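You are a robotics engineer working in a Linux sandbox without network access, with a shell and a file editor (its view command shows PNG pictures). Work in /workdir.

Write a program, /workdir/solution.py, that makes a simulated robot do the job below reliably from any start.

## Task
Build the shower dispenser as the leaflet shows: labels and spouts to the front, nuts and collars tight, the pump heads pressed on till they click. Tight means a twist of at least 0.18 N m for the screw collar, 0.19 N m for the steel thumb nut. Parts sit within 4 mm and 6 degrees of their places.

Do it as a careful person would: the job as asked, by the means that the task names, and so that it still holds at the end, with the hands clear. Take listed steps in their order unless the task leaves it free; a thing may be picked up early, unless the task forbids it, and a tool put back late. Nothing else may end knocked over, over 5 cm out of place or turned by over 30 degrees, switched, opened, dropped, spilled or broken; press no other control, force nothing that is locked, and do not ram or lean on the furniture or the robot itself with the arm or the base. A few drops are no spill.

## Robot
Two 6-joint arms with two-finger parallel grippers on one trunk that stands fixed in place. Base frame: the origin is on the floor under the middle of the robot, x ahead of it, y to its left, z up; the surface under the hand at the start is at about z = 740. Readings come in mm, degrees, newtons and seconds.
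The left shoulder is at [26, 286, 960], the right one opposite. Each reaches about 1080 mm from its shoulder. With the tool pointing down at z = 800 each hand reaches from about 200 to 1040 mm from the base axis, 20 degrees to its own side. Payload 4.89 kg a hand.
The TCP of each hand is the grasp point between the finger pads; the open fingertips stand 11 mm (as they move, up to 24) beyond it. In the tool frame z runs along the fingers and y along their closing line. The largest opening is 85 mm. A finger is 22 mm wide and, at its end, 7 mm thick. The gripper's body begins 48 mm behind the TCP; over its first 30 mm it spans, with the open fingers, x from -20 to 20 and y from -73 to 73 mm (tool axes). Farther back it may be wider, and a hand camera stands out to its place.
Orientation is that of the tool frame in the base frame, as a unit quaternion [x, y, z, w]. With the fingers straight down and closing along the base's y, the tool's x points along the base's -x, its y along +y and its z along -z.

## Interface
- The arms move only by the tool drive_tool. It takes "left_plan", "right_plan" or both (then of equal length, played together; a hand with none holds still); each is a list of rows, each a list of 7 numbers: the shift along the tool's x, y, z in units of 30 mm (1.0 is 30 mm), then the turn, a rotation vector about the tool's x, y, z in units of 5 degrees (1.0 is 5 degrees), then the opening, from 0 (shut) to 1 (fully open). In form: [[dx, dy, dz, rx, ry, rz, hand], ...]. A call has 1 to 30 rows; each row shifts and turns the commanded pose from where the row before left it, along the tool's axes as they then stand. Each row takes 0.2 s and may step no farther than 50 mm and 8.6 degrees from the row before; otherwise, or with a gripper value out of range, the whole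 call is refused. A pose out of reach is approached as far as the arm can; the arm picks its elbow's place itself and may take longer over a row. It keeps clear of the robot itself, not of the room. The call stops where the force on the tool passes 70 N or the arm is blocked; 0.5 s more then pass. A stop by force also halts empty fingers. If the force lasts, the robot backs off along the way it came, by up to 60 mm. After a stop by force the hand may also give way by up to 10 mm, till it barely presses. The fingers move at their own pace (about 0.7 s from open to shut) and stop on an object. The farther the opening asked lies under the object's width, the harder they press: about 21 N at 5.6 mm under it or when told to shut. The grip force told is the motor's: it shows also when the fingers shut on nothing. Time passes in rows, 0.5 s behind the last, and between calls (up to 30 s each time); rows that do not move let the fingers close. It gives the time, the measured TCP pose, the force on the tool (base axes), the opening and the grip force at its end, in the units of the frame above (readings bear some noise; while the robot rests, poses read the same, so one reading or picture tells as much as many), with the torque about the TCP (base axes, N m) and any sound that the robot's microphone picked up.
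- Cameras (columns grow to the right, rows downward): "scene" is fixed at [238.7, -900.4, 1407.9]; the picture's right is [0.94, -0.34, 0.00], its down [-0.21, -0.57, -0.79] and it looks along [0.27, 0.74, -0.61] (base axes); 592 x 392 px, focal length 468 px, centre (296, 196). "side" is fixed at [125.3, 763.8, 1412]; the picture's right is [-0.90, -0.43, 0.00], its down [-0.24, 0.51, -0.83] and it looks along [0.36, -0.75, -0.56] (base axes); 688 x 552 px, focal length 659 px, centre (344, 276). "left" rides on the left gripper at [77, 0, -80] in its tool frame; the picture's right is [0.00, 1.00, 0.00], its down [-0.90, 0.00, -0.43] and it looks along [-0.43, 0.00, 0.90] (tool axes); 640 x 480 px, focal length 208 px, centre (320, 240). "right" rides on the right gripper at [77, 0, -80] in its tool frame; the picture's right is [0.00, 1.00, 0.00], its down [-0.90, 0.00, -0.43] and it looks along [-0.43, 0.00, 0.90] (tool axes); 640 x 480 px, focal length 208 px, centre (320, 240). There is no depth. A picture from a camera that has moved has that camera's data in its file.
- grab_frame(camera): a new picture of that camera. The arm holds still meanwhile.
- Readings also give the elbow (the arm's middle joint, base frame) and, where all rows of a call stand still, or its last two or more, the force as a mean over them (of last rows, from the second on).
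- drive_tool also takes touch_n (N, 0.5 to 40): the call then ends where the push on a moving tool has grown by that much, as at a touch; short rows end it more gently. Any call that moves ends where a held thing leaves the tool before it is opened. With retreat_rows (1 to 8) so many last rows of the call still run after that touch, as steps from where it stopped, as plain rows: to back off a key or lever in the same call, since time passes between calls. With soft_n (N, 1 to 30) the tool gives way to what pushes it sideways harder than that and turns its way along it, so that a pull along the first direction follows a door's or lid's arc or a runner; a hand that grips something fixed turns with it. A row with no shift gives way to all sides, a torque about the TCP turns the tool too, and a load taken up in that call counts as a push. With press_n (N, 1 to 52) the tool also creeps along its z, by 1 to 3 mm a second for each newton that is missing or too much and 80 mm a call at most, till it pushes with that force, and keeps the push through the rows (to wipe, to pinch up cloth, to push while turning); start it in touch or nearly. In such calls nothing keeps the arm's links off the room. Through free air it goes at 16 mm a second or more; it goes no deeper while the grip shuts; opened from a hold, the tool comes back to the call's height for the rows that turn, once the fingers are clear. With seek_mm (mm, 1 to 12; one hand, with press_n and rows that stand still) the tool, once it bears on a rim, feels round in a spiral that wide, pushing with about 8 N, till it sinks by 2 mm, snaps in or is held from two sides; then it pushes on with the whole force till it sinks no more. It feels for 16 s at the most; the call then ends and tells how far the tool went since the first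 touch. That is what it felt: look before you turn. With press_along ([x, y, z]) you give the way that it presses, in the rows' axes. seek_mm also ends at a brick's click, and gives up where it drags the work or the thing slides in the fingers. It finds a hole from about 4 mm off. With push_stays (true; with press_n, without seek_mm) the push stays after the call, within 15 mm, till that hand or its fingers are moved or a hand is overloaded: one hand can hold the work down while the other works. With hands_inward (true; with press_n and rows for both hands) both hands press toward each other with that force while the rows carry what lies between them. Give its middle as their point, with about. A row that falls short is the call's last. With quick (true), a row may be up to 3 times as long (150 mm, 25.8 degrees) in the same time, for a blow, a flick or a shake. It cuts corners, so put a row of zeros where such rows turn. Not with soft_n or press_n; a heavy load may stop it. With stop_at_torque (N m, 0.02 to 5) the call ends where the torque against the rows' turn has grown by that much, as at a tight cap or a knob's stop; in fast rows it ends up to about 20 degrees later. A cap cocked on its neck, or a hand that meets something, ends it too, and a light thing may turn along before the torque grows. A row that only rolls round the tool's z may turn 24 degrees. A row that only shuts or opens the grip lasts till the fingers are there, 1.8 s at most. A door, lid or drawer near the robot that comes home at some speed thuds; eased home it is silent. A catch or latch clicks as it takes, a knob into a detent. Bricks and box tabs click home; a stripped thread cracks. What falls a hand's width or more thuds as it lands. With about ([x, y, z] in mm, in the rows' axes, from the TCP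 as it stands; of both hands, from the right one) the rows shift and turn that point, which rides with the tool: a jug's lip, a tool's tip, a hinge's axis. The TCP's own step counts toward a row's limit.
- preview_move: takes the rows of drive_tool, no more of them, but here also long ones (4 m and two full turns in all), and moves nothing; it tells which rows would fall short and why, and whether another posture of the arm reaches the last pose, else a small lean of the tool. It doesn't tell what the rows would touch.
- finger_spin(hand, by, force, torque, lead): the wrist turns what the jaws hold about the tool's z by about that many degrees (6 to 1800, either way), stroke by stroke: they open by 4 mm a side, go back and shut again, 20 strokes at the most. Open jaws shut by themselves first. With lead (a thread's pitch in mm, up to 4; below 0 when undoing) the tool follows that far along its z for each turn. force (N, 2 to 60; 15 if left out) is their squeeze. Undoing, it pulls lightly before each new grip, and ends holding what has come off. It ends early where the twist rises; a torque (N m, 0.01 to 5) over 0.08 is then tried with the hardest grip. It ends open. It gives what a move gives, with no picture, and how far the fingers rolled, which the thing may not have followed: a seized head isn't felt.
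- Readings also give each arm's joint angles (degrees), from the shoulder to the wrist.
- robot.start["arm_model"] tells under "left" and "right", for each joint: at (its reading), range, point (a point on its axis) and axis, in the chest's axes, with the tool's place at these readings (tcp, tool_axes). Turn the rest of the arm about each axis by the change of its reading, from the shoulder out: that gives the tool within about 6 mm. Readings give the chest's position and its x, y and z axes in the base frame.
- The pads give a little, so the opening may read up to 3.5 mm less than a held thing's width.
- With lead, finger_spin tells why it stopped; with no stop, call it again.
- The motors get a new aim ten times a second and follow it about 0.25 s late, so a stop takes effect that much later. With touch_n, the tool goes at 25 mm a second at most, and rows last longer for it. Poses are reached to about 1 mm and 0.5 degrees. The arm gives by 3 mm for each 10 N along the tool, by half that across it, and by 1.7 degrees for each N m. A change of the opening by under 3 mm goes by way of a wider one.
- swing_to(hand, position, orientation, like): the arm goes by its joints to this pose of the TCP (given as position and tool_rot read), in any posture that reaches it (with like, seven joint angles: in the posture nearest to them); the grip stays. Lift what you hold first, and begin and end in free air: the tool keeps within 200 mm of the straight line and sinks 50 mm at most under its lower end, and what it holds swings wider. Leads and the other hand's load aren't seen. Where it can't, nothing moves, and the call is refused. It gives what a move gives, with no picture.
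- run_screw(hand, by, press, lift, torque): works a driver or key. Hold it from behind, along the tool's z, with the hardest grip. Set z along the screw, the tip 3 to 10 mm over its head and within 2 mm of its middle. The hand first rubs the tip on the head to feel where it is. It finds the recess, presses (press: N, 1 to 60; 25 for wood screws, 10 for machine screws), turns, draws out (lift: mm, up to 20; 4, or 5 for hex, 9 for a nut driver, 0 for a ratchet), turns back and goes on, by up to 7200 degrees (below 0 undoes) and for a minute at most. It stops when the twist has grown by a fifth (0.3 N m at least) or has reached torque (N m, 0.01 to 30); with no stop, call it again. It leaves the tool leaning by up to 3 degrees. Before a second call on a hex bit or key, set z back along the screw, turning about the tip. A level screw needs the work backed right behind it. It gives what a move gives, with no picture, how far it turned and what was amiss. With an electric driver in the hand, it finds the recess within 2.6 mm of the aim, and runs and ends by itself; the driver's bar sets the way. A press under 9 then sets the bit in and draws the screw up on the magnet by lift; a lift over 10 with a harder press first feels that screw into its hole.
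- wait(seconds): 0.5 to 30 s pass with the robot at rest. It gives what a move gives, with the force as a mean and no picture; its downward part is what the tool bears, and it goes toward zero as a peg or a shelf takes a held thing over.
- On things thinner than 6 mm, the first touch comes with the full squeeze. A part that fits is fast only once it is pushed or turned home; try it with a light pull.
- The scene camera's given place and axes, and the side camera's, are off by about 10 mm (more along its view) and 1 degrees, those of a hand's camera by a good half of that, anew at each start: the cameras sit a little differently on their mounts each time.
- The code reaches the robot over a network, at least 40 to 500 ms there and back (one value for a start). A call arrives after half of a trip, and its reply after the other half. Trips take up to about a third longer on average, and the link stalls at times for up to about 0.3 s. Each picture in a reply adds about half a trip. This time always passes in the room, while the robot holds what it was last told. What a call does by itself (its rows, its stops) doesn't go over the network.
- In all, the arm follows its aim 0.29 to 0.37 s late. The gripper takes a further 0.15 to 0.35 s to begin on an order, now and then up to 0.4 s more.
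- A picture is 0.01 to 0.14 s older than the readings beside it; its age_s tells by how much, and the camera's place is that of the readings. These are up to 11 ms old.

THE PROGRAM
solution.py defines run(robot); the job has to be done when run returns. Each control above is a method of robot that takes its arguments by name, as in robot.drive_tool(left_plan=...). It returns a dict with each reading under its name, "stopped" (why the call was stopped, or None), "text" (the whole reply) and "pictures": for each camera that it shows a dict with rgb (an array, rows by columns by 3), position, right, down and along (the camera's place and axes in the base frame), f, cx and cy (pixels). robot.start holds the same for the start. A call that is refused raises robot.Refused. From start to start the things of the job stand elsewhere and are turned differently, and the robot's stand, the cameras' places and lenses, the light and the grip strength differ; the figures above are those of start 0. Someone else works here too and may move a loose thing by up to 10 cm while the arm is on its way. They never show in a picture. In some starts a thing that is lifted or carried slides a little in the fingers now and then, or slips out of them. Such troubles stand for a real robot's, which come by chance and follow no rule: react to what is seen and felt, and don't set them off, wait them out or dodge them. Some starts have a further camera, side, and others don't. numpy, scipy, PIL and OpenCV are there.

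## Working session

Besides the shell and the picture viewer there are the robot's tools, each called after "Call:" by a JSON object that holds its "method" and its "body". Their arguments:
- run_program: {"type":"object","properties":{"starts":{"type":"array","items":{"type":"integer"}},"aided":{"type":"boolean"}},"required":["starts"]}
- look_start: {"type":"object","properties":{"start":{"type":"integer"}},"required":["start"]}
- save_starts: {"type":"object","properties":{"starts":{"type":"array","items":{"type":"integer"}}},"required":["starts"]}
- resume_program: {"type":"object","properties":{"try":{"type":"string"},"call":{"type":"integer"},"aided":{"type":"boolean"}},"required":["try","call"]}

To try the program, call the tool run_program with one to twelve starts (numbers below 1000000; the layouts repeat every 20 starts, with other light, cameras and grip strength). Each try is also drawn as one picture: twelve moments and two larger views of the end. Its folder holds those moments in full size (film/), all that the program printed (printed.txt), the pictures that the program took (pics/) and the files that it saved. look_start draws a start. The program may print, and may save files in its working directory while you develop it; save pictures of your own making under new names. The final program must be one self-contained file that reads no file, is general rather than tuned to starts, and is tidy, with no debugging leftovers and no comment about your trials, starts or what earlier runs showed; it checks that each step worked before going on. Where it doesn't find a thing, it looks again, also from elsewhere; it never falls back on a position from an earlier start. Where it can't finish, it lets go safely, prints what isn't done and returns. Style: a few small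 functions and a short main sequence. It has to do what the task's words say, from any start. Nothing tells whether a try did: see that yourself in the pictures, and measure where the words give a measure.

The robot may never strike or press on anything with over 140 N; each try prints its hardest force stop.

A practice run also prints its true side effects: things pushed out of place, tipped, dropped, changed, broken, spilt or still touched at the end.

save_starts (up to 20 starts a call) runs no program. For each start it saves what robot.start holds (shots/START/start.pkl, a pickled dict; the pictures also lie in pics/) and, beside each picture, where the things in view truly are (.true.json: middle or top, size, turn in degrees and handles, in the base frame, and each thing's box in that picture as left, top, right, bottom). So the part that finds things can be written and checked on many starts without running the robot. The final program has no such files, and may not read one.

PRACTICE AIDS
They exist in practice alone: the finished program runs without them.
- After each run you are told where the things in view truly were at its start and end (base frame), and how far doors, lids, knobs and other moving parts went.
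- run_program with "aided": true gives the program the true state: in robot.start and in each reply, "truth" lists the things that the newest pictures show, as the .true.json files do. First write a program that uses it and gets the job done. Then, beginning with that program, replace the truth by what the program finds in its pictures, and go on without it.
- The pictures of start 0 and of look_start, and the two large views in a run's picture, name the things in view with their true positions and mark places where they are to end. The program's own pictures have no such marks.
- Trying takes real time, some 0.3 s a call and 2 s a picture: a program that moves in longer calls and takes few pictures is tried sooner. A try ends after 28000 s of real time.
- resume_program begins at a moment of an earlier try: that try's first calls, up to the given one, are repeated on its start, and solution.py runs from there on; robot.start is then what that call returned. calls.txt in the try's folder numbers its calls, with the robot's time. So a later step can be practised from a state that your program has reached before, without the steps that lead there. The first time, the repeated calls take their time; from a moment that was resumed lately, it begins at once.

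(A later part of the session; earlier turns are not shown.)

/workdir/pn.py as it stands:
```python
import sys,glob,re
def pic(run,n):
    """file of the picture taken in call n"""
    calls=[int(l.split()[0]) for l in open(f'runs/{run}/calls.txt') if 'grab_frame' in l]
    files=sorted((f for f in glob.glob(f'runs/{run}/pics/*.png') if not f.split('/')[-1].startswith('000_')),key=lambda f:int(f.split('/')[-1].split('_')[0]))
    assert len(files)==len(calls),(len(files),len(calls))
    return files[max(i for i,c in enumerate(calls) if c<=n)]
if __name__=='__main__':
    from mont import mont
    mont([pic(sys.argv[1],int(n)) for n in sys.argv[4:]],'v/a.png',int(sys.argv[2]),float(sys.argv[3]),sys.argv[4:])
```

Call:
{"method": "run_program", "body": {"starts": [420,421,422,423,424,425,426,427,428,429,431,433], "aided": true}}

```text
start 420: the program ran to its end; ended at 459 s after 278 calls; force stops 0; side effects: none; picture: runs/038_start420/film.png
truly, at the start (base frame, mm): dispenser bracket middle [574.0, -76.0, 799.0], turned -100.0 degrees; orange shampoo bottle middle [487.0, 412.0, 796.0], turned -27.0 degrees; pump middle [599.0, -340.0, 809.0], turned -90.0 degrees; cream conditioner bottle middle [715.0, 253.0, 796.0], turned 126.0 degrees; pump middle [599.0, -400.0, 809.0], turned -90.0 degrees; green body wash bottle middle [837.0, 77.0, 796.0], turned 8.0 degrees; pump middle [599.0, -460.0, 809.0], turned -90.0 degrees; lock bar middle [464.0, -100.0, 756.0], turned -90.0 degrees; screw collar middle [422.0, -319.0, 749.0], turned -62.0 degrees; pump head middle [427.0, 134.0, 750.0], turned -89.0 degrees; screw collar middle [544.0, -436.0, 749.0], turned -85.0 degrees; pump head middle [476.0, 184.0, 750.0], turned -110.0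 degrees; screw collar middle [456.0, -501.0, 749.0], turned -122.0 degrees; pump head middle [497.0, 254.0, 750.0], turned -75.0 degrees; steel thumb nut middle [524.0, 130.0, 747.0], turned -73.0 degrees; steel thumb nut middle [557.0, 234.0, 747.0], turned 7.0 degrees
truly, at the end (base frame, mm): dispenser bracket middle [574.0, -76.0, 799.0], turned -100.0 degrees; orange shampoo bottle middle [586.0, 2.0, 804.0], turned -99.0 degrees; pump middle [599.0, -340.0, 809.0], turned -90.0 degrees; cream conditioner bottle middle [573.0, -74.0, 804.0], turned -100.0 degrees; pump middle [599.0, -400.0, 809.0], turned -90.0 degrees; green body wash bottle middle [559.0, -152.0, 804.0], turned -99.0 degrees; pump middle [599.0, -460.0, 809.0], turned -90.0 degrees; lock bar middle [572.0, -74.0, 837.0], turned -100.0 degrees; screw collar middle [422.0, -319.0, 749.0], turned -62.0 degrees; pump head middle [427.0, 134.0, 750.0], turned -89.0 degrees; screw collar middle [544.0, -436.0, 749.0], turned -85.0 degrees; pump head middle [476.0, 184.0, 750.0], turned -110.0 degrees; screw collar middle [456.0, -501.0, 749.0], turned -122.0 degrees; pump head middle [497.0, 254.0, 750.0], turned -75.0 degrees; steel thumb nut middle [524.0, 130.0, 747.0], turned -73.0 degrees; steel thumb nut middle [557.0, 234.0, 747.0], turned 7.0 degrees
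Trouble: the bar was let fall.
The dispenser is not finished: end of test. Still to fit: nut, nut, pump, pump, pump, collar, collar, collar, head, head, head.

start 421: the program ran to its end; ended at 396 s after 223 calls; force stops 0; side effects: none; picture: runs/038_start421/film.png
truly, at the start (base frame, mm): dispenser bracket middle [623.0, 47.0, 799.0], turned 104.0 degrees; orange shampoo bottle middle [663.0, 324.0, 796.0], turned -179.0 degrees; pump middle [649.0, -190.0, 809.0], turned -90.0 degrees; cream conditioner bottle middle [818.0, 514.0, 796.0], turned 170.0 degrees; pump middle [649.0, -250.0, 809.0], turned -90.0 degrees; green body wash bottle middle [705.0, 479.0, 796.0], turned 58.0 degrees; pump middle [649.0, -310.0, 809.0], turned -90.0 degrees; lock bar middle [514.0, 50.0, 756.0], turned -90.0 degrees; screw collar middle [459.0, -118.0, 749.0], turned -81.0 degrees; pump head middle [577.0, 330.0, 750.0], turned -129.0 degrees; screw collar middle [523.0, -254.0, 749.0], turned -96.0 degrees; pump head middle [511.0, 274.0, 750.0], turned -88.0 degrees; screw collar middle [507.0, -324.0, 749.0], turned -118.0 degrees; pump head middle [558.0, 494.0, 750.0], turned -100.0 degrees; steel thumb nut middle [584.0, 258.0, 747.0], turned -72.0 degrees; steel thumb nut middle [565.0, 419.0, 747.0], turned -113.0 degrees
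truly, at the end (base frame, mm): dispenser bracket middle [623.0, 47.0, 799.0], turned 104.0 degrees; orange shampoo bottle middle [643.0, -29.0, 804.0], turned 105.0 degrees; pump middle [649.0, -190.0, 809.0], turned -90.0 degrees; cream conditioner bottle middle [624.0, 47.0, 804.0], turned 104.0 degrees; pump middle [649.0, -250.0, 809.0], turned -90.0 degrees; green body wash bottle middle [605.0, 122.0, 804.0], turned 103.0 degrees; pump middle [649.0, -310.0, 809.0], turned -90.0 degrees; lock bar middle [624.0, 47.0, 837.0], turned -76.0 degrees; screw collar middle [459.0, -118.0, 749.0], turned -81.0 degrees; pump head middle [577.0, 330.0, 750.0], turned -129.0 degrees; screw collar middle [523.0, -254.0, 749.0], turned -96.0 degrees; pump head middle [511.0, 274.0, 750.0], turned -88.0 degrees; screw collar middle [507.0, -324.0, 749.0], turned -118.0 degrees; pump head middle [558.0, 494.0, 750.0], turned -100.0 degrees; steel thumb nut middle [584.0, 258.0, 747.0], turned -72.0 degrees; steel thumb nut middle [565.0, 419.0, 747.0], turned -113.0 degrees
Trouble: the bar was let fall.
The dispenser is not finished: end of test. Still to fit: nut, nut, pump, pump, pump, collar, collar, collar, head, head, head.

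start 422: the program ran to its end; ended at 867 s after 374 calls; force stops 0; side effects: none; picture: runs/038_start422/film.png
truly, at the start (base frame, mm): dispenser bracket middle [616.0, -61.0, 799.0], turned -102.0 degrees; orange shampoo bottle middle [731.0, 53.0, 796.0], turned 32.0 degrees; pump middle [649.0, -290.0, 809.0], turned -90.0 degrees; cream conditioner bottle middle [688.0, 274.0, 796.0], turned -11.0 degrees; pump middle [649.0, -350.0, 809.0], turned -90.0 degrees; green body wash bottle middle [809.0, 287.0, 796.0], turned -121.0 degrees; pump middle [649.0, -410.0, 809.0], turned -90.0 degrees; lock bar middle [511.0, -49.0, 756.0], turned -89.0 degrees; screw collar middle [502.0, -262.0, 749.0], turned -101.0 degrees; pump head middle [484.0, 189.0, 750.0], turned -90.0 degrees; screw collar middle [556.0, -270.0, 749.0], turned -88.0 degrees; pump head middle [591.0, 283.0, 750.0], turned 49.0 degrees; screw collar middle [509.0, -412.0, 749.0], turned 12.0 degrees; pump head middle [513.0, 297.0, 750.0], turned 48.0 degrees; steel thumb nut middle [580.0, 227.0, 747.0], turned -99.0 degrees; steel thumb nut middle [664.0, 184.0, 747.0], turned -114.0 degrees
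truly, at the end (base frame, mm): dispenser bracket middle [616.0, -61.0, 799.0], turned -102.0 degrees; orange shampoo bottle middle [629.0, 16.0, 804.0], turned -100.0 degrees; pump middle [649.0, -290.0, 809.0], turned -90.0 degrees; cream conditioner bottle middle [613.0, -61.0, 804.0], turned -101.0 degrees; pump middle [649.0, -350.0, 809.0], turned -90.0 degrees; green body wash bottle middle [599.0, -137.0, 804.0], turned -101.0 degrees; pump middle [649.0, -410.0, 809.0], turned -90.0 degrees; lock bar middle [613.0, -60.0, 837.0], turned -102.0 degrees; screw collar middle [502.0, -262.0, 749.0], turned -101.0 degrees; pump head middle [484.0, 189.0, 750.0], turned -90.0 degrees; screw collar middle [556.0, -270.0, 749.0], turned -88.0 degrees; pump head middle [595.0, 286.0, 750.0], turned 61.0 degrees; screw collar middle [509.0, -412.0, 749.0], turned 12.0 degrees; pump head middle [513.0, 297.0, 750.0], turned 48.0 degrees; steel thumb nut middle [577.0, 245.0, 747.0], turned -74.0 degrees; steel thumb nut middle [664.0, 184.0, 747.0], turned -114.0 degrees
Trouble: the bar was let fall.
Trouble: no hand can bring the bar to its place.
The dispenser is not finished: end of test. Still to fit: nut, nut, pump, pump, pump, collar, collar, collar, head, head, head.

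start 423: the program ran to its end; ended at 350 s after 214 calls; force stops 0; side effects: none; picture: runs/038_start423/film.png
truly, at the start (base frame, mm): dispenser bracket middle [620.0, -44.0, 799.0], turned -83.0 degrees; orange shampoo bottle middle [786.0, 254.0, 796.0], turned -111.0 degrees; pump middle [649.0, -340.0, 809.0], turned -90.0 degrees; cream conditioner bottle middle [693.0, 176.0, 796.0], turned -127.0 degrees; pump middle [649.0, -400.0, 809.0], turned -90.0 degrees; green body wash bottle middle [500.0, 351.0, 796.0], turned -33.0 degrees; pump middle [649.0, -460.0, 809.0], turned -90.0 degrees; lock bar middle [514.0, -100.0, 756.0], turned -90.0 degrees; screw collar middle [551.0, -302.0, 749.0], turned 174.0 degrees; pump head middle [474.0, 99.0, 750.0], turned -74.0 degrees; screw collar middle [593.0, -379.0, 749.0], turned -112.0 degrees; pump head middle [510.0, 179.0, 750.0], turned -86.0 degrees; screw collar middle [508.0, -431.0, 749.0], turned -155.0 degrees; pump head middle [615.0, 227.0, 750.0], turned 41.0 degrees; steel thumb nut middle [617.0, 169.0, 747.0], turned -89.0 degrees; steel thumb nut middle [697.0, 268.0, 747.0], turned -4.0 degrees
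truly, at the end (base frame, mm): dispenser bracket middle [620.0, -44.0, 799.0], turned -83.0 degrees; orange shampoo bottle middle [609.0, 33.0, 804.0], turned -83.0 degrees; pump middle [649.0, -340.0, 809.0], turned -90.0 degrees; cream conditioner bottle middle [619.0, -44.0, 804.0], turned -82.0 degrees; pump middle [649.0, -400.0, 809.0], turned -90.0 degrees; green body wash bottle middle [628.0, -121.0, 804.0], turned -84.0 degrees; pump middle [649.0, -460.0, 809.0], turned -90.0 degrees; lock bar middle [619.0, -44.0, 837.0], turned -83.0 degrees; screw collar middle [551.0, -302.0, 749.0], turned 174.0 degrees; pump head middle [474.0, 99.0, 750.0], turned -74.0 degrees; screw collar middle [593.0, -379.0, 749.0], turned -112.0 degrees; pump head middle [510.0, 179.0, 750.0], turned -86.0 degrees; screw collar middle [508.0, -431.0, 749.0], turned -155.0 degrees; pump head middle [615.0, 227.0, 750.0], turned 41.0 degrees; steel thumb nut middle [617.0, 169.0, 747.0], turned -89.0 degrees; steel thumb nut middle [697.0, 268.0, 747.0], turned -4.0 degrees
Trouble: the bar was let fall.
The dispenser is not finished: end of test. Still to fit: nut, nut, pump, pump, pump, collar, collar, collar, head, head, head.

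start 424: the program ran to its end; ended at 768 s after 342 calls; force stops 0; side effects: none; picture: runs/038_start424/film.png
truly, at the start (base frame, mm): dispenser bracket middle [639.0, -145.0, 799.0], turned 81.0 degrees; orange shampoo bottle middle [750.0, 177.0, 796.0], turned -11.0 degrees; pump middle [599.0, -340.0, 809.0], turned -90.0 degrees; cream conditioner bottle middle [627.0, 212.0, 796.0], turned -102.0 degrees; pump middle [599.0, -400.0, 809.0], turned -90.0 degrees; green body wash bottle middle [585.0, 104.0, 796.0], turned 179.0 degrees; pump middle [599.0, -460.0, 809.0], turned -90.0 degrees; lock bar middle [464.0, -100.0, 756.0], turned -90.0 degrees; screw collar middle [477.0, -291.0, 749.0], turned 86.0 degrees; pump head middle [463.0, 87.0, 750.0], turned -103.0 degrees; screw collar middle [512.0, -361.0, 749.0], turned -97.0 degrees; pump head middle [527.0, 208.0, 750.0], turned -132.0 degrees; screw collar middle [430.0, -406.0, 749.0], turned -8.0 degrees; pump head middle [437.0, 304.0, 750.0], turned -73.0 degrees; steel thumb nut middle [652.0, 84.0, 747.0], turned -171.0 degrees; steel thumb nut middle [522.0, 278.0, 747.0], turned -81.0 degrees
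truly, at the end (base frame, mm): dispenser bracket middle [639.0, -145.0, 799.0], turned 81.0 degrees; orange shampoo bottle middle [629.0, -222.0, 804.0], turned 81.0 degrees; pump middle [599.0, -340.0, 809.0], turned -90.0 degrees; cream conditioner bottle middle [641.0, -146.0, 804.0], turned 81.0 degrees; pump middle [599.0, -400.0, 809.0], turned -90.0 degrees; green body wash bottle middle [653.0, -68.0, 804.0], turned 84.0 degrees; pump middle [599.0, -460.0, 809.0], turned -90.0 degrees; lock bar middle [641.0, -145.0, 837.0], turned -98.0 degrees; screw collar middle [477.0, -291.0, 749.0], turned 86.0 degrees; pump head middle [463.0, 87.0, 750.0], turned -103.0 degrees; screw collar middle [512.0, -361.0, 749.0], turned -97.0 degrees; pump head middle [527.0, 208.0, 750.0], turned -132.0 degrees; screw collar middle [430.0, -406.0, 749.0], turned -8.0 degrees; pump head middle [437.0, 304.0, 750.0], turned -73.0 degrees; steel thumb nut middle [652.0, 84.0, 747.0], turned -171.0 degrees; steel thumb nut middle [522.0, 278.0, 747.0], turned -81.0 degrees
Trouble: the bar was let fall.
The dispenser is not finished: end of test. Still to fit: nut, nut, pump, pump, pump, collar, collar, collar, head, head, head.

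start 425: the program ran to its end; ended at 369 s after 212 calls; force stops 0; side effects: none; picture: runs/038_start425/film.png
truly, at the start (base frame, mm): dispenser bracket middle [631.0, 147.0, 799.0], turned 90.0 degrees; orange shampoo bottle middle [754.0, 522.0, 796.0], turned -159.0 degrees; pump middle [699.0, -140.0, 809.0], turned -90.0 degrees; cream conditioner bottle middle [737.0, 180.0, 796.0], turned 177.0 degrees; pump middle [699.0, -200.0, 809.0], turned -90.0 degrees; green body wash bottle middle [939.0, 285.0, 796.0], turned -1.0 degrees; pump middle [699.0, -260.0, 809.0], turned -90.0 degrees; lock bar middle [564.0, 100.0, 756.0], turned -90.0 degrees; screw collar middle [552.0, -114.0, 749.0], turned -3.0 degrees; pump head middle [628.0, 349.0, 750.0], turned -96.0 degrees; screw collar middle [633.0, -58.0, 749.0], turned -112.0 degrees; pump head middle [526.0, 295.0, 750.0], turned -58.0 degrees; screw collar middle [552.0, -326.0, 749.0], turned 78.0 degrees; pump head middle [671.0, 487.0, 750.0], turned -112.0 degrees; steel thumb nut middle [743.0, 348.0, 747.0], turned -33.0 degrees; steel thumb nut middle [681.0, 426.0, 747.0], turned -117.0 degrees
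truly, at the end (base frame, mm): dispenser bracket middle [664.0, 147.0, 799.0], turned 90.0 degrees; orange shampoo bottle middle [665.0, 69.0, 804.0], turned 91.0 degrees; pump middle [699.0, -140.0, 809.0], turned -90.0 degrees; cream conditioner bottle middle [665.0, 147.0, 804.0], turned 90.0 degrees; pump middle [699.0, -200.0, 809.0], turned -90.0 degrees; green body wash bottle middle [666.0, 224.0, 804.0], turned 92.0 degrees; pump middle [699.0, -260.0, 809.0], turned -90.0 degrees; lock bar middle [665.0, 146.0, 837.0], turned -90.0 degrees; screw collar middle [552.0, -114.0, 749.0], turned -3.0 degrees; pump head middle [628.0, 349.0, 750.0], turned -96.0 degrees; screw collar middle [633.0, -58.0, 749.0], turned -112.0 degrees; pump head middle [526.0, 295.0, 750.0], turned -58.0 degrees; screw collar middle [552.0, -326.0, 749.0], turned 78.0 degrees; pump head middle [671.0, 487.0, 750.0], turned -112.0 degrees; steel thumb nut middle [743.0, 348.0, 747.0], turned -33.0 degrees; steel thumb nut middle [681.0, 426.0, 747.0], turned -117.0 degrees
The dispenser is not finished: end of test. Still to fit: nut, nut, pump, pump, pump, collar, collar, collar, head, head, head.

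start 426: the program ran to its end; ended at 909 s after 328 calls; force stops 0; side effects: none; picture: runs/038_start426/film.png
truly, at the start (base frame, mm): dispenser bracket middle [718.0, 4.0, 799.0], turned 87.0 degrees; orange shampoo bottle middle [896.0, 174.0, 796.0], turned -110.0 degrees; pump middle [699.0, -340.0, 809.0], turned -90.0 degrees; cream conditioner bottle middle [569.0, 381.0, 796.0], turned 28.0 degrees; pump middle [699.0, -400.0, 809.0], turned -90.0 degrees; green body wash bottle middle [816.0, 311.0, 796.0], turned 2.0 degrees; pump middle [699.0, -460.0, 809.0], turned -90.0 degrees; lock bar middle [564.0, -100.0, 756.0], turned -90.0 degrees; screw collar middle [631.0, -292.0, 749.0], turned 56.0 degrees; pump head middle [531.0, 120.0, 750.0], turned -60.0 degrees; screw collar middle [518.0, -375.0, 749.0], turned -142.0 degrees; pump head middle [655.0, 267.0, 750.0], turned -84.0 degrees; screw collar middle [600.0, -518.0, 749.0], turned -73.0 degrees; pump head middle [577.0, 208.0, 750.0], turned 124.0 degrees; steel thumb nut middle [630.0, 140.0, 747.0], turned 115.0 degrees; steel thumb nut middle [724.0, 236.0, 747.0], turned -121.0 degrees
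truly, at the end (base frame, mm): dispenser bracket middle [718.0, 4.0, 799.0], turned 87.0 degrees; orange shampoo bottle middle [715.0, -73.0, 804.0], turned 86.0 degrees; pump middle [699.0, -340.0, 809.0], turned -90.0 degrees; cream conditioner bottle middle [720.0, 4.0, 804.0], turned 89.0 degrees; pump middle [699.0, -400.0, 809.0], turned -90.0 degrees; green body wash bottle middle [725.0, 82.0, 804.0], turned 88.0 degrees; pump middle [699.0, -460.0, 809.0], turned -90.0 degrees; lock bar middle [623.0, -10.0, 744.0], turned -94.0 degrees; screw collar middle [631.0, -292.0, 749.0], turned 56.0 degrees; pump head middle [531.0, 120.0, 750.0], turned -60.0 degrees; screw collar middle [518.0, -375.0, 749.0], turned -142.0 degrees; pump head middle [655.0, 267.0, 750.0], turned -84.0 degrees; screw collar middle [600.0, -518.0, 749.0], turned -73.0 degrees; pump head middle [577.0, 208.0, 750.0], turned 124.0 degrees; steel thumb nut middle [627.0, 155.0, 747.0], turned 109.0 degrees; steel thumb nut middle [724.0, 236.0, 747.0], turned -121.0 degrees
Trouble: the bar was let fall.
^^^^^^^^^^^^^^^^^^^^^^^^^^^^^^^^^^^^^^^^^^^^^^^^^^^^^^^^^^^^^^^^
  File "solution.py", line 802, in go
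    self.travel(other, self.berth(other))
    ~~~~~~~~~~~^^^^^^^^^^^^^^^^^^^^^^^^^^
  File "solution.py", line 816, in travel
    arm.move(pose)
    ~~~~~~~~^^^^^^
  File "solution.py", line 703, in move
    reply = self.drive([inv(a) @ b for a, b in zip(poses, poses[1:])], **options)
  File "solution.py", line 1590, in _dropping
    if _S['t'] > CAP: raise RuntimeError('time cap of the test')
                      ^^^^^^^^^^^^^^^^^^^^^^^^^^^^^^^^^^^^^^^^^^
RuntimeError: time cap of the test

start 427: the program ran to its end; ended at 286 s after 196 calls; force stops 0; side effects: none; picture: runs/038_start427/film.png
truly, at the start (base frame, mm): dispenser bracket middle [632.0, 12.0, 799.0], turned -94.0 degrees; orange shampoo bottle middle [594.0, 547.0, 796.0], turned -34.0 degrees; pump middle [649.0, -190.0, 809.0], turned -90.0 degrees; cream conditioner bottle middle [665.0, 227.0, 796.0], turned -126.0 degrees; pump middle [649.0, -250.0, 809.0], turned -90.0 degrees; green body wash bottle middle [758.0, 183.0, 796.0], turned 146.0 degrees; pump middle [649.0, -310.0, 809.0], turned -90.0 degrees; lock bar middle [514.0, 50.0, 756.0], turned -90.0 degrees; screw collar middle [491.0, -182.0, 749.0], turned -89.0 degrees; pump head middle [481.0, 244.0, 750.0], turned -90.0 degrees; screw collar middle [544.0, -260.0, 749.0], turned -115.0 degrees; pump head middle [592.0, 319.0, 750.0], turned -69.0 degrees; screw collar middle [464.0, -351.0, 749.0], turned -79.0 degrees; pump head middle [479.0, 357.0, 750.0], turned -85.0 degrees; steel thumb nut middle [666.0, 311.0, 747.0], turned -67.0 degrees; steel thumb nut middle [683.0, 418.0, 747.0], turned -104.0 degrees
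truly, at the end (base frame, mm): dispenser bracket middle [632.0, 12.0, 799.0], turned -94.0 degrees; orange shampoo bottle middle [635.0, 90.0, 804.0], turned -92.0 degrees; pump middle [649.0, -190.0, 809.0], turned -90.0 degrees; cream conditioner bottle middle [629.0, 12.0, 804.0], turned -93.0 degrees; pump middle [649.0, -250.0, 809.0], turned -90.0 degrees; green body wash bottle middle [625.0, -65.0, 804.0], turned -93.0 degrees; pump middle [649.0, -310.0, 809.0], turned -90.0 degrees; lock bar middle [629.0, 13.0, 837.0], turned -94.0 degrees; screw collar middle [491.0, -182.0, 749.0], turned -89.0 degrees; pump head middle [481.0, 244.0, 750.0], turned -90.0 degrees; screw collar middle [544.0, -260.0, 749.0], turned -115.0 degrees; pump head middle [592.0, 319.0, 750.0], turned -69.0 degrees; screw collar middle [464.0, -351.0, 749.0], turned -79.0 degrees; pump head middle [479.0, 357.0, 750.0], turned -85.0 degrees; steel thumb nut middle [666.0, 311.0, 747.0], turned -67.0 degrees; steel thumb nut middle [683.0, 418.0, 747.0], turned -104.0 degrees
The dispenser is not finished: end of test. Still to fit: nut, nut, pump, pump, pump, collar, collar, collar, head, head, head.

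start 428: the program ran to its end; ended at 385 s after 234 calls; force stops 0; side effects: none; picture: runs/038_start428/film.png
truly, at the start (base frame, mm): dispenser bracket middle [678.0, 12.0, 799.0], turned -83.0 degrees; orange shampoo bottle middle [713.0, 289.0, 796.0], turned -9.0 degrees; pump middle [599.0, -190.0, 809.0], turned -90.0 degrees; cream conditioner bottle middle [754.0, 441.0, 796.0], turned -23.0 degrees; pump middle [599.0, -250.0, 809.0], turned -90.0 degrees; green body wash bottle middle [574.0, 75.0, 796.0], turned -3.0 degrees; pump middle [599.0, -310.0, 809.0], turned -90.0 degrees; lock bar middle [465.0, 49.0, 756.0], turned -89.0 degrees; screw collar middle [497.0, -192.0, 749.0], turned -97.0 degrees; pump head middle [502.0, 250.0, 750.0], turned -80.0 degrees; screw collar middle [482.0, -255.0, 749.0], turned 78.0 degrees; pump head middle [470.0, 338.0, 750.0], turned -82.0 degrees; screw collar middle [423.0, -247.0, 749.0], turned 89.0 degrees; pump head middle [582.0, 424.0, 750.0], turned -140.0 degrees; steel thumb nut middle [652.0, 336.0, 747.0], turned -98.0 degrees; steel thumb nut middle [566.0, 260.0, 747.0], turned -62.0 degrees
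truly, at the end (base frame, mm): dispenser bracket middle [678.0, 12.0, 799.0], turned -83.0 degrees; orange shampoo bottle middle [666.0, 90.0, 804.0], turned -82.0 degrees; pump middle [599.0, -190.0, 809.0], turned -90.0 degrees; cream conditioner bottle middle [675.0, 12.0, 804.0], turned -83.0 degrees; pump middle [599.0, -250.0, 809.0], turned -90.0 degrees; green body wash bottle middle [685.0, -65.0, 804.0], turned -82.0 degrees; pump middle [599.0, -310.0, 809.0], turned -90.0 degrees; lock bar middle [676.0, 12.0, 837.0], turned -83.0 degrees; screw collar middle [497.0, -192.0, 749.0], turned -97.0 degrees; pump head middle [502.0, 250.0, 750.0], turned -80.0 degrees; screw collar middle [482.0, -255.0, 749.0], turned 78.0 degrees; pump head middle [470.0, 338.0, 750.0], turned -82.0 degrees; screw collar middle [423.0, -247.0, 749.0], turned 89.0 degrees; pump head middle [582.0, 424.0, 750.0], turned -140.0 degrees; steel thumb nut middle [652.0, 336.0, 747.0], turned -98.0 degrees; steel thumb nut middle [566.0, 260.0, 747.0], turned -62.0 degrees
Trouble: the bar was let fall.
The dispenser is not finished: end of test. Still to fit: nut, nut, pump, pump, pump, collar, collar, collar, head, head, head.

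start 429: the program ran to its end; ended at 452 s after 248 calls; force stops 0; side effects: none; picture: runs/038_start429/film.png
truly, at the start (base frame, mm): dispenser bracket middle [608.0, -40.0, 799.0], turned -87.0 degrees; orange shampoo bottle middle [614.0, 201.0, 796.0], turned 0.0 degrees; pump middle [649.0, -240.0, 809.0], turned -90.0 degrees; cream conditioner bottle middle [732.0, 125.0, 796.0], turned -64.0 degrees; pump middle [649.0, -300.0, 809.0], turned -90.0 degrees; green body wash bottle middle [527.0, 486.0, 796.0], turned -166.0 degrees; pump middle [649.0, -360.0, 809.0], turned -90.0 degrees; lock bar middle [514.0, 0.0, 756.0], turned -90.0 degrees; screw collar middle [449.0, -127.0, 749.0], turned -86.0 degrees; pump head middle [499.0, 199.0, 750.0], turned -109.0 degrees; screw collar middle [551.0, -281.0, 749.0], turned -52.0 degrees; pump head middle [512.0, 257.0, 750.0], turned -66.0 degrees; screw collar middle [481.0, -352.0, 749.0], turned -130.0 degrees; pump head middle [621.0, 431.0, 750.0], turned 116.0 degrees; steel thumb nut middle [651.0, 291.0, 747.0], turned 48.0 degrees; steel thumb nut middle [711.0, 229.0, 747.0], turned -111.0 degrees
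truly, at the end (base frame, mm): dispenser bracket middle [621.0, -40.0, 799.0], turned -87.0 degrees; orange shampoo bottle middle [615.0, 39.0, 804.0], turned -86.0 degrees; pump middle [649.0, -240.0, 809.0], turned -90.0 degrees; cream conditioner bottle middle [619.0, -39.0, 804.0], turned -87.0 degrees; pump middle [649.0, -300.0, 809.0], turned -90.0 degrees; green body wash bottle middle [623.0, -117.0, 804.0], turned -87.0 degrees; pump middle [649.0, -360.0, 809.0], turned -90.0 degrees; lock bar middle [619.0, -39.0, 837.0], turned -87.0 degrees; screw collar middle [449.0, -127.0, 749.0], turned -86.0 degrees; pump head middle [499.0, 199.0, 750.0], turned -109.0 degrees; screw collar middle [551.0, -281.0, 749.0], turned -52.0 degrees; pump head middle [512.0, 257.0, 750.0], turned -66.0 degrees; screw collar middle [481.0, -352.0, 749.0], turned -130.0 degrees; pump head middle [621.0, 431.0, 750.0], turned 116.0 degrees; steel thumb nut middle [651.0, 291.0, 747.0], turned 48.0 degrees; steel thumb nut middle [711.0, 229.0, 747.0], turned -111.0 degrees
Trouble: the bar was let fall.
The dispenser is not finished: end of test. Still to fit: nut, nut, pump, pump, pump, collar, collar, collar, head, head, head.

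start 431: the program ran to its end; ended at 403 s after 224 calls; force stops 0; side effects: none; picture: runs/038_start431/film.png
truly, at the start (base frame, mm): dispenser bracket middle [788.0, 58.0, 799.0], turned 84.0 degrees; orange shampoo bottle middle [719.0, 423.0, 796.0], turned 59.0 degrees; pump middle [749.0, -240.0, 809.0], turned -90.0 degrees; cream conditioner bottle middle [884.0, 355.0, 796.0], turned 138.0 degrees; pump middle [749.0, -300.0, 809.0], turned -90.0 degrees; green body wash bottle middle [768.0, 304.0, 796.0], turned 12.0 degrees; pump middle [749.0, -360.0, 809.0], turned -90.0 degrees; lock bar middle [614.0, 0.0, 756.0], turned -90.0 degrees; screw collar middle [673.0, -112.0, 749.0], turned -81.0 degrees; pump head middle [688.0, 164.0, 750.0], turned 178.0 degrees; screw collar middle [559.0, -282.0, 749.0], turned 149.0 degrees; pump head middle [570.0, 227.0, 750.0], turned -118.0 degrees; screw collar middle [664.0, -308.0, 749.0], turned -51.0 degrees; pump head middle [694.0, 345.0, 750.0], turned -100.0 degrees; steel thumb nut middle [667.0, 287.0, 747.0], turned -92.0 degrees; steel thumb nut middle [794.0, 380.0, 747.0], turned -113.0 degrees
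truly, at the end (base frame, mm): dispenser bracket middle [788.0, 58.0, 799.0], turned 84.0 degrees; orange shampoo bottle middle [782.0, -19.0, 804.0], turned 83.0 degrees; pump middle [749.0, -240.0, 809.0], turned -90.0 degrees; cream conditioner bottle middle [791.0, 58.0, 804.0], turned 84.0 degrees; pump middle [749.0, -300.0, 809.0], turned -90.0 degrees; green body wash bottle middle [799.0, 135.0, 804.0], turned 86.0 degrees; pump middle [749.0, -360.0, 809.0], turned -90.0 degrees; lock bar middle [790.0, 58.0, 837.0], turned -96.0 degrees; screw collar middle [673.0, -112.0, 749.0], turned -81.0 degrees; pump head middle [688.0, 164.0, 750.0], turned 178.0 degrees; screw collar middle [559.0, -282.0, 749.0], turned 149.0 degrees; pump head middle [570.0, 227.0, 750.0], turned -118.0 degrees; screw collar middle [664.0, -308.0, 749.0], turned -51.0 degrees; pump head middle [694.0, 345.0, 750.0], turned -100.0 degrees; steel thumb nut middle [667.0, 287.0, 747.0], turned -92.0 degrees; steel thumb nut middle [794.0, 380.0, 747.0], turned -113.0 degrees
Trouble: the bar was let fall.
The dispenser is not finished: end of test. Still to fit: nut, nut, pump, pump, pump, collar, collar, collar, head, head, head.

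start 433: the program ran to its end; ended at 479 s after 261 calls; force stops 0; side effects: none; picture: runs/038_start433/film.png
truly, at the start (base frame, mm): dispenser bracket middle [510.0, -34.0, 799.0], turned -83.0 degrees; orange shampoo bottle middle [387.0, 419.0, 796.0], turned -13.0 degrees; pump middle [549.0, -290.0, 809.0], turned -90.0 degrees; cream conditioner bottle middle [570.0, 412.0, 796.0], turned 165.0 degrees; pump middle [549.0, -350.0, 809.0], turned -90.0 degrees; green body wash bottle middle [621.0, 147.0, 796.0], turned 83.0 degrees; pump middle [549.0, -410.0, 809.0], turned -90.0 degrees; lock bar middle [414.0, -50.0, 756.0], turned -90.0 degrees; screw collar middle [431.0, -248.0, 749.0], turned -84.0 degrees; pump head middle [516.0, 250.0, 750.0], turned -106.0 degrees; screw collar middle [381.0, -339.0, 749.0], turned -117.0 degrees; pump head middle [378.0, 219.0, 750.0], turned -135.0 degrees; screw collar middle [447.0, -422.0, 749.0], turned -30.0 degrees; pump head middle [434.0, 325.0, 750.0], turned -49.0 degrees; steel thumb nut middle [466.0, 200.0, 747.0], turned 81.0 degrees; steel thumb nut middle [566.0, 324.0, 747.0], turned -116.0 degrees
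truly, at the end (base frame, mm): dispenser bracket middle [519.0, -33.0, 799.0], turned -83.0 degrees; orange shampoo bottle middle [508.0, 45.0, 804.0], turned -83.0 degrees; pump middle [549.0, -290.0, 809.0], turned -90.0 degrees; cream conditioner bottle middle [517.0, -34.0, 804.0], turned -84.0 degrees; pump middle [549.0, -350.0, 809.0], turned -90.0 degrees; green body wash bottle middle [526.0, -110.0, 804.0], turned -84.0 degrees; pump middle [549.0, -410.0, 809.0], turned -90.0 degrees; lock bar middle [516.0, -34.0, 837.0], turned -83.0 degrees; screw collar middle [431.0, -248.0, 749.0], turned -84.0 degrees; pump head middle [516.0, 250.0, 750.0], turned -106.0 degrees; screw collar middle [381.0, -339.0, 749.0], turned -117.0 degrees; pump head middle [378.0, 219.0, 750.0], turned -135.0 degrees; screw collar middle [447.0, -422.0, 749.0], turned -30.0 degrees; pump head middle [434.0, 325.0, 750.0], turned -49.0 degrees; steel thumb nut middle [466.0, 200.0, 747.0], turned 81.0 degrees; steel thumb nut middle [566.0, 324.0, 747.0], turned -116.0 degrees
Trouble: the bar was let fall.
The dispenser is not finished: end of test. Still to fit: nut, nut, pump, pump, pump, collar, collar, collar, head, head, head.
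```

```bash
cd /workdir; for r in 426 422 424; do echo "=== $r"; sed -n '/DROP/,$p' runs/038_start$r/log.txt | grep -v "spot_assembly\|spot nut\|spot head\|spot collar\|spot pump" | cut -c1-200 | head -62; done
```

```text
=== 426
[248 #162] DROP bar (721.3,4.7,889.5 y-93.4 t0.0)
[248 #162] PRINT Trouble: the bar was let fall.
[248 #162] recover 
[251 #164] find bar
[269 #173] identify bar 150 q 0.86 (653.6,-40.1,739.9 y-94.1 t0.9)  err[-0.4, -0.1, -0.1] Tyaw -94.0 Ttilt 0
[307 #182] identify bar 30 q 0.74 (653.8,-40.5,740.4 y-94.2 t0.4)  err[-0.2, -0.5, 0.4] Tyaw -94.0 Ttilt 0
[333 #189] spot bar r12 True sc 0.62 q 0.69 (653.5,-40.0,740.0 y-94.1 t0.0) err[-0.5, 0.0, 0.0] Tyaw -94.0 Ttilt 0
[333 #189] relay 
[333 #189] drag 
[340 #192]     r  {'touch_n': 4} [648.3, -39.5, 774.9] F [0.7, -0.3, 1.0] w 0.0 
[341 #193]     r  {'touch_n': 4} [648.5, -40.7, 766.3] F [0.1, -0.5, 0.3] w 0.0 
[344 #194]     r  {'press_n': 6, 'press_along': [0.5826566287712112, 0.001224068547838679, 0.8127175121806821]} [613.5, -6.9, 765.9] F [1.3, -2.6, 5.2] w 0.0 
[345 #195] find bar
[356 #201] identify bar 150 q 0.47 (628.0,68.4,740.3 y86.2 t1.0)  err[4.9, 78.4, 0.3] Tyaw -94.0 Ttilt 0
[397 #210] identify bar 30 q 0.52 (627.5,67.9,740.7 y86.2 t2.3)  err[4.6, 77.9, 0.7] Tyaw -94.0 Ttilt 0
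[433 #220] identify bar 150 q 0.57 (627.7,67.9,740.3 y-93.6 t0.8)  err[4.7, 77.9, 0.3] Tyaw -94.0 Ttilt 0
[473 #229] identify bar 30 q 0.56 (627.6,67.9,740.4 y86.2 t2.1)  err[4.7, 77.9, 0.4] Tyaw -94.0 Ttilt 0
[509 #239] identify bar 150 q 0.48 (627.5,67.9,740.9 y85.7 t2.8)  err[4.7, 77.9, 0.9] Tyaw -94.0 Ttilt 0
[546 #248] identify bar 30 q 0.54 (627.4,68.0,740.1 y86.2 t2.3)  err[4.6, 78.0, 0.1] Tyaw -94.0 Ttilt 0
[579 #258] identify bar 150 q 0.24 (833.5,-173.5,746.9 y83.7 t88.6)  err[214.4, -164.6, 3.0] Tyaw -94.0 Ttilt 0
[611 #265] identify bar 150 q 0.34 (454.2,-147.0,759.7 y88.3 t82.2)  err[-164.9, -136.9, 16.2] Tyaw -94.0 Ttilt 0
[645 #272] identify bar 30 q 0.39 (453.2,-123.8,761.2 y90.6 t80.7)  err[-165.8, -113.8, 17.8] Tyaw -94.0 Ttilt 0
[684 #282] identify bar 150 q 0.26 (634.7,108.3,759.8 y86.2 t18.8)  err[13.0, 118.3, 19.6] Tyaw -94.0 Ttilt 0
[717 #289] identify bar 30 q 0.54 (627.3,68.1,741.1 y86.2 t3.2)  err[4.5, 78.1, 1.1] Tyaw -94.0 Ttilt 0
[749 #297] identify bar 150 q 0.30 (454.9,222.9,757.6 y89.0 t85.6)  err[-164.1, 232.9, 13.9] Tyaw -94.0 Ttilt 0
[785 #303] identify bar 30 q 0.25 (450.6,270.3,754.0 y93.1 t71.0)  err[-168.7, 280.3, 11.3] Tyaw -94.0 Ttilt 0
[819 #313] identify bar 150 q 0.17 (721.0,-384.0,759.6 y87.7 t80.9)  err[102.0, -373.9, 16.2] Tyaw -94.0 Ttilt 0
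[854 #320] identify bar 150 q 0.41 (456.1,-380.2,761.7 y96.4 t87.2)  err[-162.9, -370.2, 17.9] Tyaw -94.0 Ttilt 0
[891 #327] identify bar 30 q 0.24 (451.1,-393.6,753.4 y88.1 t71.3)  err[-168.1, -383.6, 10.6] Tyaw -94.0 Ttilt 0
[909 #328] Traceback (most recent call last):
  File "solution.py", line 1582, in run
    try: _run(_Robot(robot))
         ~~~~^^^^^^^^^^^^^^^
  File "solution.py", line 1493, in run
    build(bench)
    ~~~~~^^^^^^^
  File "solution.py", line 1480, in build
    install(bench, bench.pick('bar'), (0, 93))
    ~~~~~~~^^^^^^^^^^^^^^^^^^^^^^^^^^^^^^^^^^^
  File "solution.py", line 1609, in install
    _install(bench, part, place)
    ~~~~~~~~^^^^^^^^^^^^^^^^^^^^
  File "solution.py", line 1534, in g
    r = f(*a, **k)
  File "solution.py", line 1435, in install
    arm = bring(bench, part, place)
  File "solution.py", line 1316, in bring
    relay(bench, part, place)
    ~~~~~^^^^^^^^^^^^^^^^^^^^
  File "solution.py", line 1534, in g
    r = f(*a, **k)
  File "solution.py", line 1298, in relay
    return bench.find(part)
           ~~~~~~~~~~^^^^^^
  File "solution.py", line 1534, in g
    r = f(*a, **k)
  File "solution.py", line 939, in find
    share, part.pose = identify(part, self.but(part), self.circle(part.pose, 930), 150)
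                                                      ~~~~~~~~~~~^^^^^^^^^^^^^^^^
  File "solution.py", line 928, in circle
    self.go(arm, self.vantage(arm, pose, height, 0, arm.heading(pose) + turn + np.array([0, 15, -15])))
    ~~~~~~~^^^^^^^^^^^^^^^^^^^^^^^^^^^^^^^^^^^^^^^^^^^^^^^^^^^^^^^^^^^^^^^^^^^^^^^^^^^^^^^^^^^^^^^^^^^^
=== 422
[307 #184] DROP bar (614.1,-60.5,891.5 y-101.3 t0.0)
[307 #184] PRINT Trouble: the bar was let fall.
[307 #184] recover 
[310 #186] find bar
[329 #196] identify bar 150 q 0.89 (561.2,-54.2,755.5 y84.1 t26.3)  err[0.4, 0.2, 0.1] Tyaw -97.0 Ttilt 25
[364 #202] identify bar 30 q 0.86 (561.1,-54.2,755.3 y-95.9 t25.9)  err[0.4, 0.2, -0.1] Tyaw -97.0 Ttilt 25
[392 #209] spot bar r12 True sc 0.78 q 0.83 (561.2,-54.0,755.3 y-96.0 t25.9) err[0.5, 0.3, -0.1] Tyaw -97.0 Ttilt 25
[392 #209] relay 
[392 #209] drag 
[408 #216]     l  {'touch_n': 4} [555.0, -50.3, 790.5] F [0.4, -0.3, 0.2] w 0.0 
[409 #217]     l  {'touch_n': 4} [556.0, -51.1, 781.4] F [0.1, 0.0, -0.5] w 0.0 
[412 #218]     l  {'press_n': 6, 'press_along': [0.5850194930407743, 0.009755531037686532, 0.8109605553764551]} [561.2, -1.7, 772.3] F [0.7, -1.9, 4.4] w 0.0 
[414 #219] find bar
[432 #229] identify bar 150 q 0.84 (561.0,-11.4,745.8 y-100.3 t2.9)  err[-0.1, -0.2, -0.2] Tyaw -100.0 Ttilt 2
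[464 #235] identify bar 30 q 0.82 (560.9,-11.5,745.8 y79.7 t2.8)  err[-0.2, -0.4, -0.2] Tyaw -100.0 Ttilt 2
[490 #242] spot bar r12 True sc 0.56 q 0.67 (560.5,-12.9,745.8 y80.2 t0.0) err[-0.5, -1.9, -0.2] Tyaw -100.0 Ttilt 2
[490 #242] relay 
[490 #242] drag 
[505 #248]     l  {'touch_n': 4} [556.2, -8.9, 781.3] F [0.5, 0.2, -0.3] w 0.0 
[507 #249]     l  {'touch_n': 4} [556.0, -10.2, 771.5] F [0.3, 1.6, 1.0] w 0.0 
[510 #250]     l  {'press_n': 6, 'press_along': [0.5930938768000735, -0.0026057446370255644, 0.8051290973484597]} [568.7, 37.5, 765.8] F [-1.1, -2.7, 4.9] w 0.0 
[512 #251] find bar
[531 #262] identify bar 150 q 0.83 (572.3,29.6,739.7 y80.5 t1.9)  err[0.1, 0.6, -0.3] Tyaw -100.0 Ttilt 0
[569 #273] identify bar 30 q 0.83 (572.1,29.6,740.3 y80.4 t1.8)  err[0.2, 0.6, 0.3] Tyaw -100.0 Ttilt 0
[593 #280] spot bar r12 True sc 0.64 q 0.72 (572.4,29.7,740.0 y80.5 t0.0) err[0.4, 0.7, 0.0] Tyaw -100.0 Ttilt 0
[593 #280] relay 
[593 #280] drag 
[602 #285]     l  {'touch_n': 4} [569.2, 33.1, 775.3] F [0.6, 0.4, -0.4] w 0.0 
[604 #286]     l  {'touch_n': 4} [570.5, 34.0, 765.8] F [1.1, 0.1, 1.5] w 0.0 
[607 #287]     l  {'press_n': 6, 'press_along': [0.5870737397992328, -0.0075490432573591115, 0.8094982618783325]} [568.0, 83.9, 765.7] F [1.1, -3.5, 5.0] w 0.0 
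[609 #288] find bar
[620 #294] identify bar 150 q 0.84 (574.7,72.7,740.2 y-100.9 t3.2)  err[-0.5, -0.2, 0.2] Tyaw -101.0 Ttilt 0
[651 #300] identify bar 30 q 0.87 (574.3,72.7,740.2 y79.1 t1.8)  err[-0.6, -0.3, 0.2] Tyaw -101.0 Ttilt 0
[676 #307] spot bar r12 True sc 0.66 q 0.77 (574.6,72.6,740.0 y79.1 t0.0) err[-0.4, -0.4, 0.0] Tyaw -101.0 Ttilt 0
[676 #307] relay 
[676 #307] drag 
[683 #310]     l  {'touch_n': 4} [576.9, 72.5, 776.6] F [1.0, 0.8, -0.1] w 0.2 
[684 #311]     l  {'touch_n': 4} [577.8, 71.5, 769.7] F [0.0, -0.2, -0.1] w 0.2 stopped in row 3 (left hand): TOUCH
[688 #312]     l  {'press_n': 6, 'press_along': [0.30723775482870164, 0.004309948464530887, 0.9516230274389393]} [589.5, 119.5, 769.1] F [-0.6, -1.5, 4.8] w 0.2 
[690 #313] find bar
[701 #319] identify bar 150 q 0.84 (586.6,119.3,740.5 y79.2 t1.4)  err[-0.3, 0.3, 0.5] Tyaw -101.0 Ttilt 0
[733 #325] identify bar 30 q 0.88 (586.5,119.2,740.2 y79.2 t2.0)  err[-0.3, 0.2, 0.2] Tyaw -101.0 Ttilt 0
[733 #325] PRINT Trouble: no hand can bring the bar to its place.
[733 #325] recover 
[751 #327] find bar
[764 #333] identify bar 150 q 0.82 (586.5,119.1,740.3 y79.1 t1.4)  err[-0.4, 0.1, 0.3] Tyaw -101.0 Ttilt 0
[797 #339] identify bar 30 q 0.90 (586.8,119.2,740.0 y79.2 t1.0)  err[-0.2, 0.2, -0.0] Tyaw -101.0 Ttilt 0
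[828 #348] spot bar r12 True sc 0.66 q 0.82 (586.7,119.3,740.0 y79.2 t0.0) err[-0.3, 0.3, 0.0] Tyaw -101.0 Ttilt 0
[828 #348] grasp right (0.0,0.0,23.6 y-0.0 t180.0) w40 hand (586.7,119.3,763.6 y79.2 t180.0) twist 44
[832 #351] spot bar r12 True sc 0.54 q 0.92 (586.8,118.6,740.0 y79.2 t0.0) err[-0.2, -0.4, 0.0] Tyaw -101.0 Ttilt 0
[835 #353]     r  {'touch_n': 8} [587.0, 118.5, 764.7] F [0.1, -0.4, 0.4] w 54.4 
[840 #357]     r  {'touch_n': 20} [587.0, 118.4, 773.9] F [0.3, -0.3, -1.9] w 40.1 
[848 #362] regard bar slid 0.0 sc 0 q 0.82 w 40.1 in hand [-0.2, -0.1, 0.0] lean x0.3 y0.3 turn -0.1 (613.7,-60.2,889.4 y78.2 t0.0) err[-0.3, -0.2, -0.6] Tyaw -102.0 Ttilt 0
[849 #364] regard bar slid 0.0 sc 0 q 0.82 w 40.1 in hand [-0.2, -0.1, 0.0] lean x0.3 y0.3 turn -0.0 (612.9,-60.9,864.5 y78.7 t0.0) err[-0.1, -0.9, -0.5] Tyaw -101.0 Ttilt 0
[852 #365]     r  {'touch_n': 5} [613.9, -62.0, 877.1] F [0.5, 0.8, -0.7] w 40.1 
[853 #366]     r  {'touch_n': 5} [613.4, -61.3, 866.4] F [0.0, 0.0, -0.6] w 40.1 
[855 #367]     r  {'touch_n': 5} [613.4, -60.9, 857.1] F [-0.7, 0.4, 0.1] w 40.1 stopped in row 3 (right hand): TOUCH
[855 #367] offer bar rests 0.5 off 0.3
[860 #371] spot bar r6 True sc 0.39 q 0.76 (613.2,-60.3,833.0 y-101.7 t0.0) err[0.2, -0.3, 0.0] Tyaw -102.0 Ttilt 0
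[860 #371] confirm bar True sc 0.39 q 0.76 err[0.2, -0.3, 0.0] Tyaw -102.0 Ttilt 0 yaw -101.7
[860 #371] PRINT The dispenser is not finished: end of test. Still to fit: nut, nut, pump, pump, pump, collar, collar, collar, head, head, head.
[867 #374] cpu 241.784305066
=== 424
[338 #186] DROP bar (535.0,-117.5,863.5 y-93.1 t0.4)
[338 #186] PRINT Trouble: the bar was let fall.
[338 #186] recover 
[341 #188] find bar
[354 #194] identify bar 150 q 0.73 (549.2,-107.0,740.1 y82.0 t3.5)  err[-0.0, 0.0, 0.1] Tyaw -98.0 Ttilt 180
[390 #200] identify bar 30 q 0.78 (549.3,-107.0,740.1 y-98.0 t2.0)  err[0.2, 0.0, 0.0] Tyaw -98.0 Ttilt 180
[416 #207] spot bar r12 True sc 0.61 q 0.72 (549.2,-107.0,740.0 y-97.9 t0.0) err[0.2, -0.0, 0.0] Tyaw -98.0 Ttilt 180
[416 #207] relay 
[416 #207] drag 
[432 #213]     l  {'touch_n': 4} [552.2, -108.8, 776.6] F [0.4, 0.0, -0.3] w 0.0 
[433 #214]     l  {'touch_n': 4} [553.0, -108.4, 769.9] F [0.4, -0.1, 1.2] w 0.0 stopped in row 3 (left hand): TOUCH
[436 #215]     l  {'press_n': 6, 'press_along': [0.30395247393294805, 0.0050349476959315465, 0.9526738911567484]} [578.5, -66.5, 769.9] F [-0.7, -2.1, 4.6] w 0.0 
[438 #216] find bar
[456 #226] identify bar 150 q 0.73 (574.9,-65.1,740.1 y82.0 t1.0)  err[-0.1, -0.1, 0.1] Tyaw -98.0 Ttilt 180
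[490 #232] identify bar 30 q 0.80 (575.0,-65.2,740.1 y82.1 t2.1)  err[-0.1, -0.2, 0.1] Tyaw -98.0 Ttilt 180
[515 #239] spot bar r12 True sc 0.6 q 0.72 (574.7,-65.3,740.0 y82.2 t0.0) err[-0.3, -0.3, 0.0] Tyaw -98.0 Ttilt 180
[515 #239] relay 
[515 #239] drag 
[530 #245]     l  {'touch_n': 4} [577.5, -66.7, 774.8] F [-0.3, -0.2, -0.5] w 0.0 
[532 #246]     l  {'touch_n': 4} [577.1, -67.3, 769.7] F [0.4, -0.9, 0.3] w 0.0 stopped in row 3 (left hand): TOUCH
[535 #247]     l  {'press_n': 6, 'press_along': [0.3100226336254425, -0.004100468482026179, 0.9507203336408518]} [553.2, -23.6, 767.0] F [0.4, -2.1, 4.4] w 0.0 
[536 #248] find bar
[555 #258] identify bar 150 q 0.85 (557.3,-29.8,740.2 y82.2 t1.9)  err[0.2, -0.8, 0.2] Tyaw -98.0 Ttilt 180
[586 #264] identify bar 30 q 0.77 (557.3,-30.0,740.1 y82.2 t3.2)  err[0.1, -1.0, 0.1] Tyaw -98.0 Ttilt 180
[611 #271] spot bar r12 True sc 0.63 q 0.79 (557.2,-30.1,740.0 y82.3 t0.0) err[0.2, -1.1, 0.0] Tyaw -98.0 Ttilt 180
[611 #271] relay 
[611 #271] drag 
[628 #277]     l  {'touch_n': 4} [557.1, -30.1, 773.7] F [0.2, -0.1, -0.5] w 0.0 
[630 #278]     l  {'touch_n': 4} [557.4, -30.6, 763.9] F [1.0, -0.3, 1.0] w 0.0 
[633 #279]     l  {'press_n': 6, 'press_along': [-0.0009047147246324595, 0.004381461354470031, 0.999989992093754]} [554.2, 18.5, 763.9] F [0.7, -3.8, 4.6] w 0.0 
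[635 #280] find bar
[653 #290] identify bar 150 q 0.83 (554.9,17.6,740.3 y81.6 t2.6) 
[690 #299] identify bar 30 q 0.78 (554.6,17.5,739.9 y81.5 t0.6) 
[722 #309] spot bar r12 True sc 0.63 q 0.82 (554.5,17.7,740.0 y81.7 t0.0)
[722 #309] grasp right (0.0,0.0,23.6 y-0.0 t180.0) w40 hand (554.5,17.7,763.6 y81.7 t180.0) twist 52
[725 #311] spot bar r12 True sc 0.67 q 0.8 (554.5,18.1,740.0 y81.6 t0.0)
[729 #313]     r  {'touch_n': 8} [553.8, 18.2, 764.5] F [-0.5, 0.9, 0.0] w 54.4 
[736 #319]     r  {'touch_n': 20} [553.5, 18.1, 774.4] F [-0.3, 0.3, -1.1] w 40.1 
[742 #324] regard bar slid 0.0 sc 0 q 0.74 w 40.1 in hand [0.3, 0.2, -0.0] lean x-0.0 y-0.1 turn 0.0 (641.3,-145.4,890.2 y81.2 t0.0) err[-0.7, -0.4, 0.2] Tyaw -99.0 Ttilt 180
[751 #332] regard bar slid 0.0 sc 0 q 0.66 w 40.1 in hand [0.3, 0.2, -0.1] lean x-0.0 y-0.1 turn 0.0 (640.3,-146.3,865.5 y81.3 t0.6) err[-0.7, -0.3, 0.5] Tyaw -99.0 Ttilt 180
[753 #333]     r  {'touch_n': 5} [640.9, -145.2, 877.8] F [0.1, 1.2, -0.4] w 40.1 
[754 #334]     r  {'touch_n': 5} [641.1, -145.1, 866.9] F [0.2, -0.8, -1.0] w 40.1 
[756 #335]     r  {'touch_n': 5} [641.2, -145.2, 857.2] F [0.2, 0.5, 0.4] w 40.1 stopped in row 4 (right hand): TOUCH
[756 #335] offer bar rests 0.7 off 0.3
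[762 #339] spot bar r6 True sc 0.4 q 0.65 (641.6,-145.6,833.0 y81.5 t0.0) err[0.6, -0.6, 0.0] Tyaw -98.0 Ttilt 180
[762 #339] confirm bar True sc 0.4 q 0.65 err[0.6, -0.6, 0.0] Tyaw -98.0 Ttilt 180 yaw 81.5
[762 #339] PRINT The dispenser is not finished: end of test. Still to fit: nut, nut, pump, pump, pump, collar, collar, collar, head, head, head.
[768 #342] cpu 172.801021828
```

```bash
cd /workdir; export OMP_NUM_THREADS=1 OPENBLAS_NUM_THREADS=1; cat t16.py; python pn.py 038_start424 3 1 200 311 339 >/dev/null; cp v/a.png v/b.png; python pn.py 038_start422 3 1 339 351 371; python - <<'E'
from PIL import Image
a,b=Image.open('v/b.png'),Image.open('v/a.png');o=Image.new('RGB',(a.width,a.height*2));o.paste(a,(0,0));o.paste(b,(0,a.height));o.save('v/a.png')
E
```

```text
from t3 import *
from t12 import truth_of
import time
from rp import fmt
for spec in sys.argv[1:]:
    r,ns=spec.split(':');run='037_start'+r if len(r)==3 else r
    for n,k,c,p0,p,q,others,opt,views,truth in pickle.load(open(f'runs/{run}/snaps.pkl','rb')):
        if 'identify' not in opt or str(n) not in ns.split(','): continue
        O=things_of(others);t=Thing(k,p0,c);t0=time.process_time();q1,t.pose=identify(t,O,[mkview(run,v) for v in views],opt['identify'])
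        m=apply(t.pose,[0,-11.7*(k=='head'),t.shape.height/2]);T=min(truth_of(k,truth,O,c),key=lambda x:np.linalg.norm(m-x['centre']))
        print(r,n,k,opt['identify'],f'was {q:.2f} now {q1:.2f}',fmt(t.pose),'err',(m-T['centre']).round(),T['tilt'],f'{time.process_time()-t0:.0f}s',flush=True)
```

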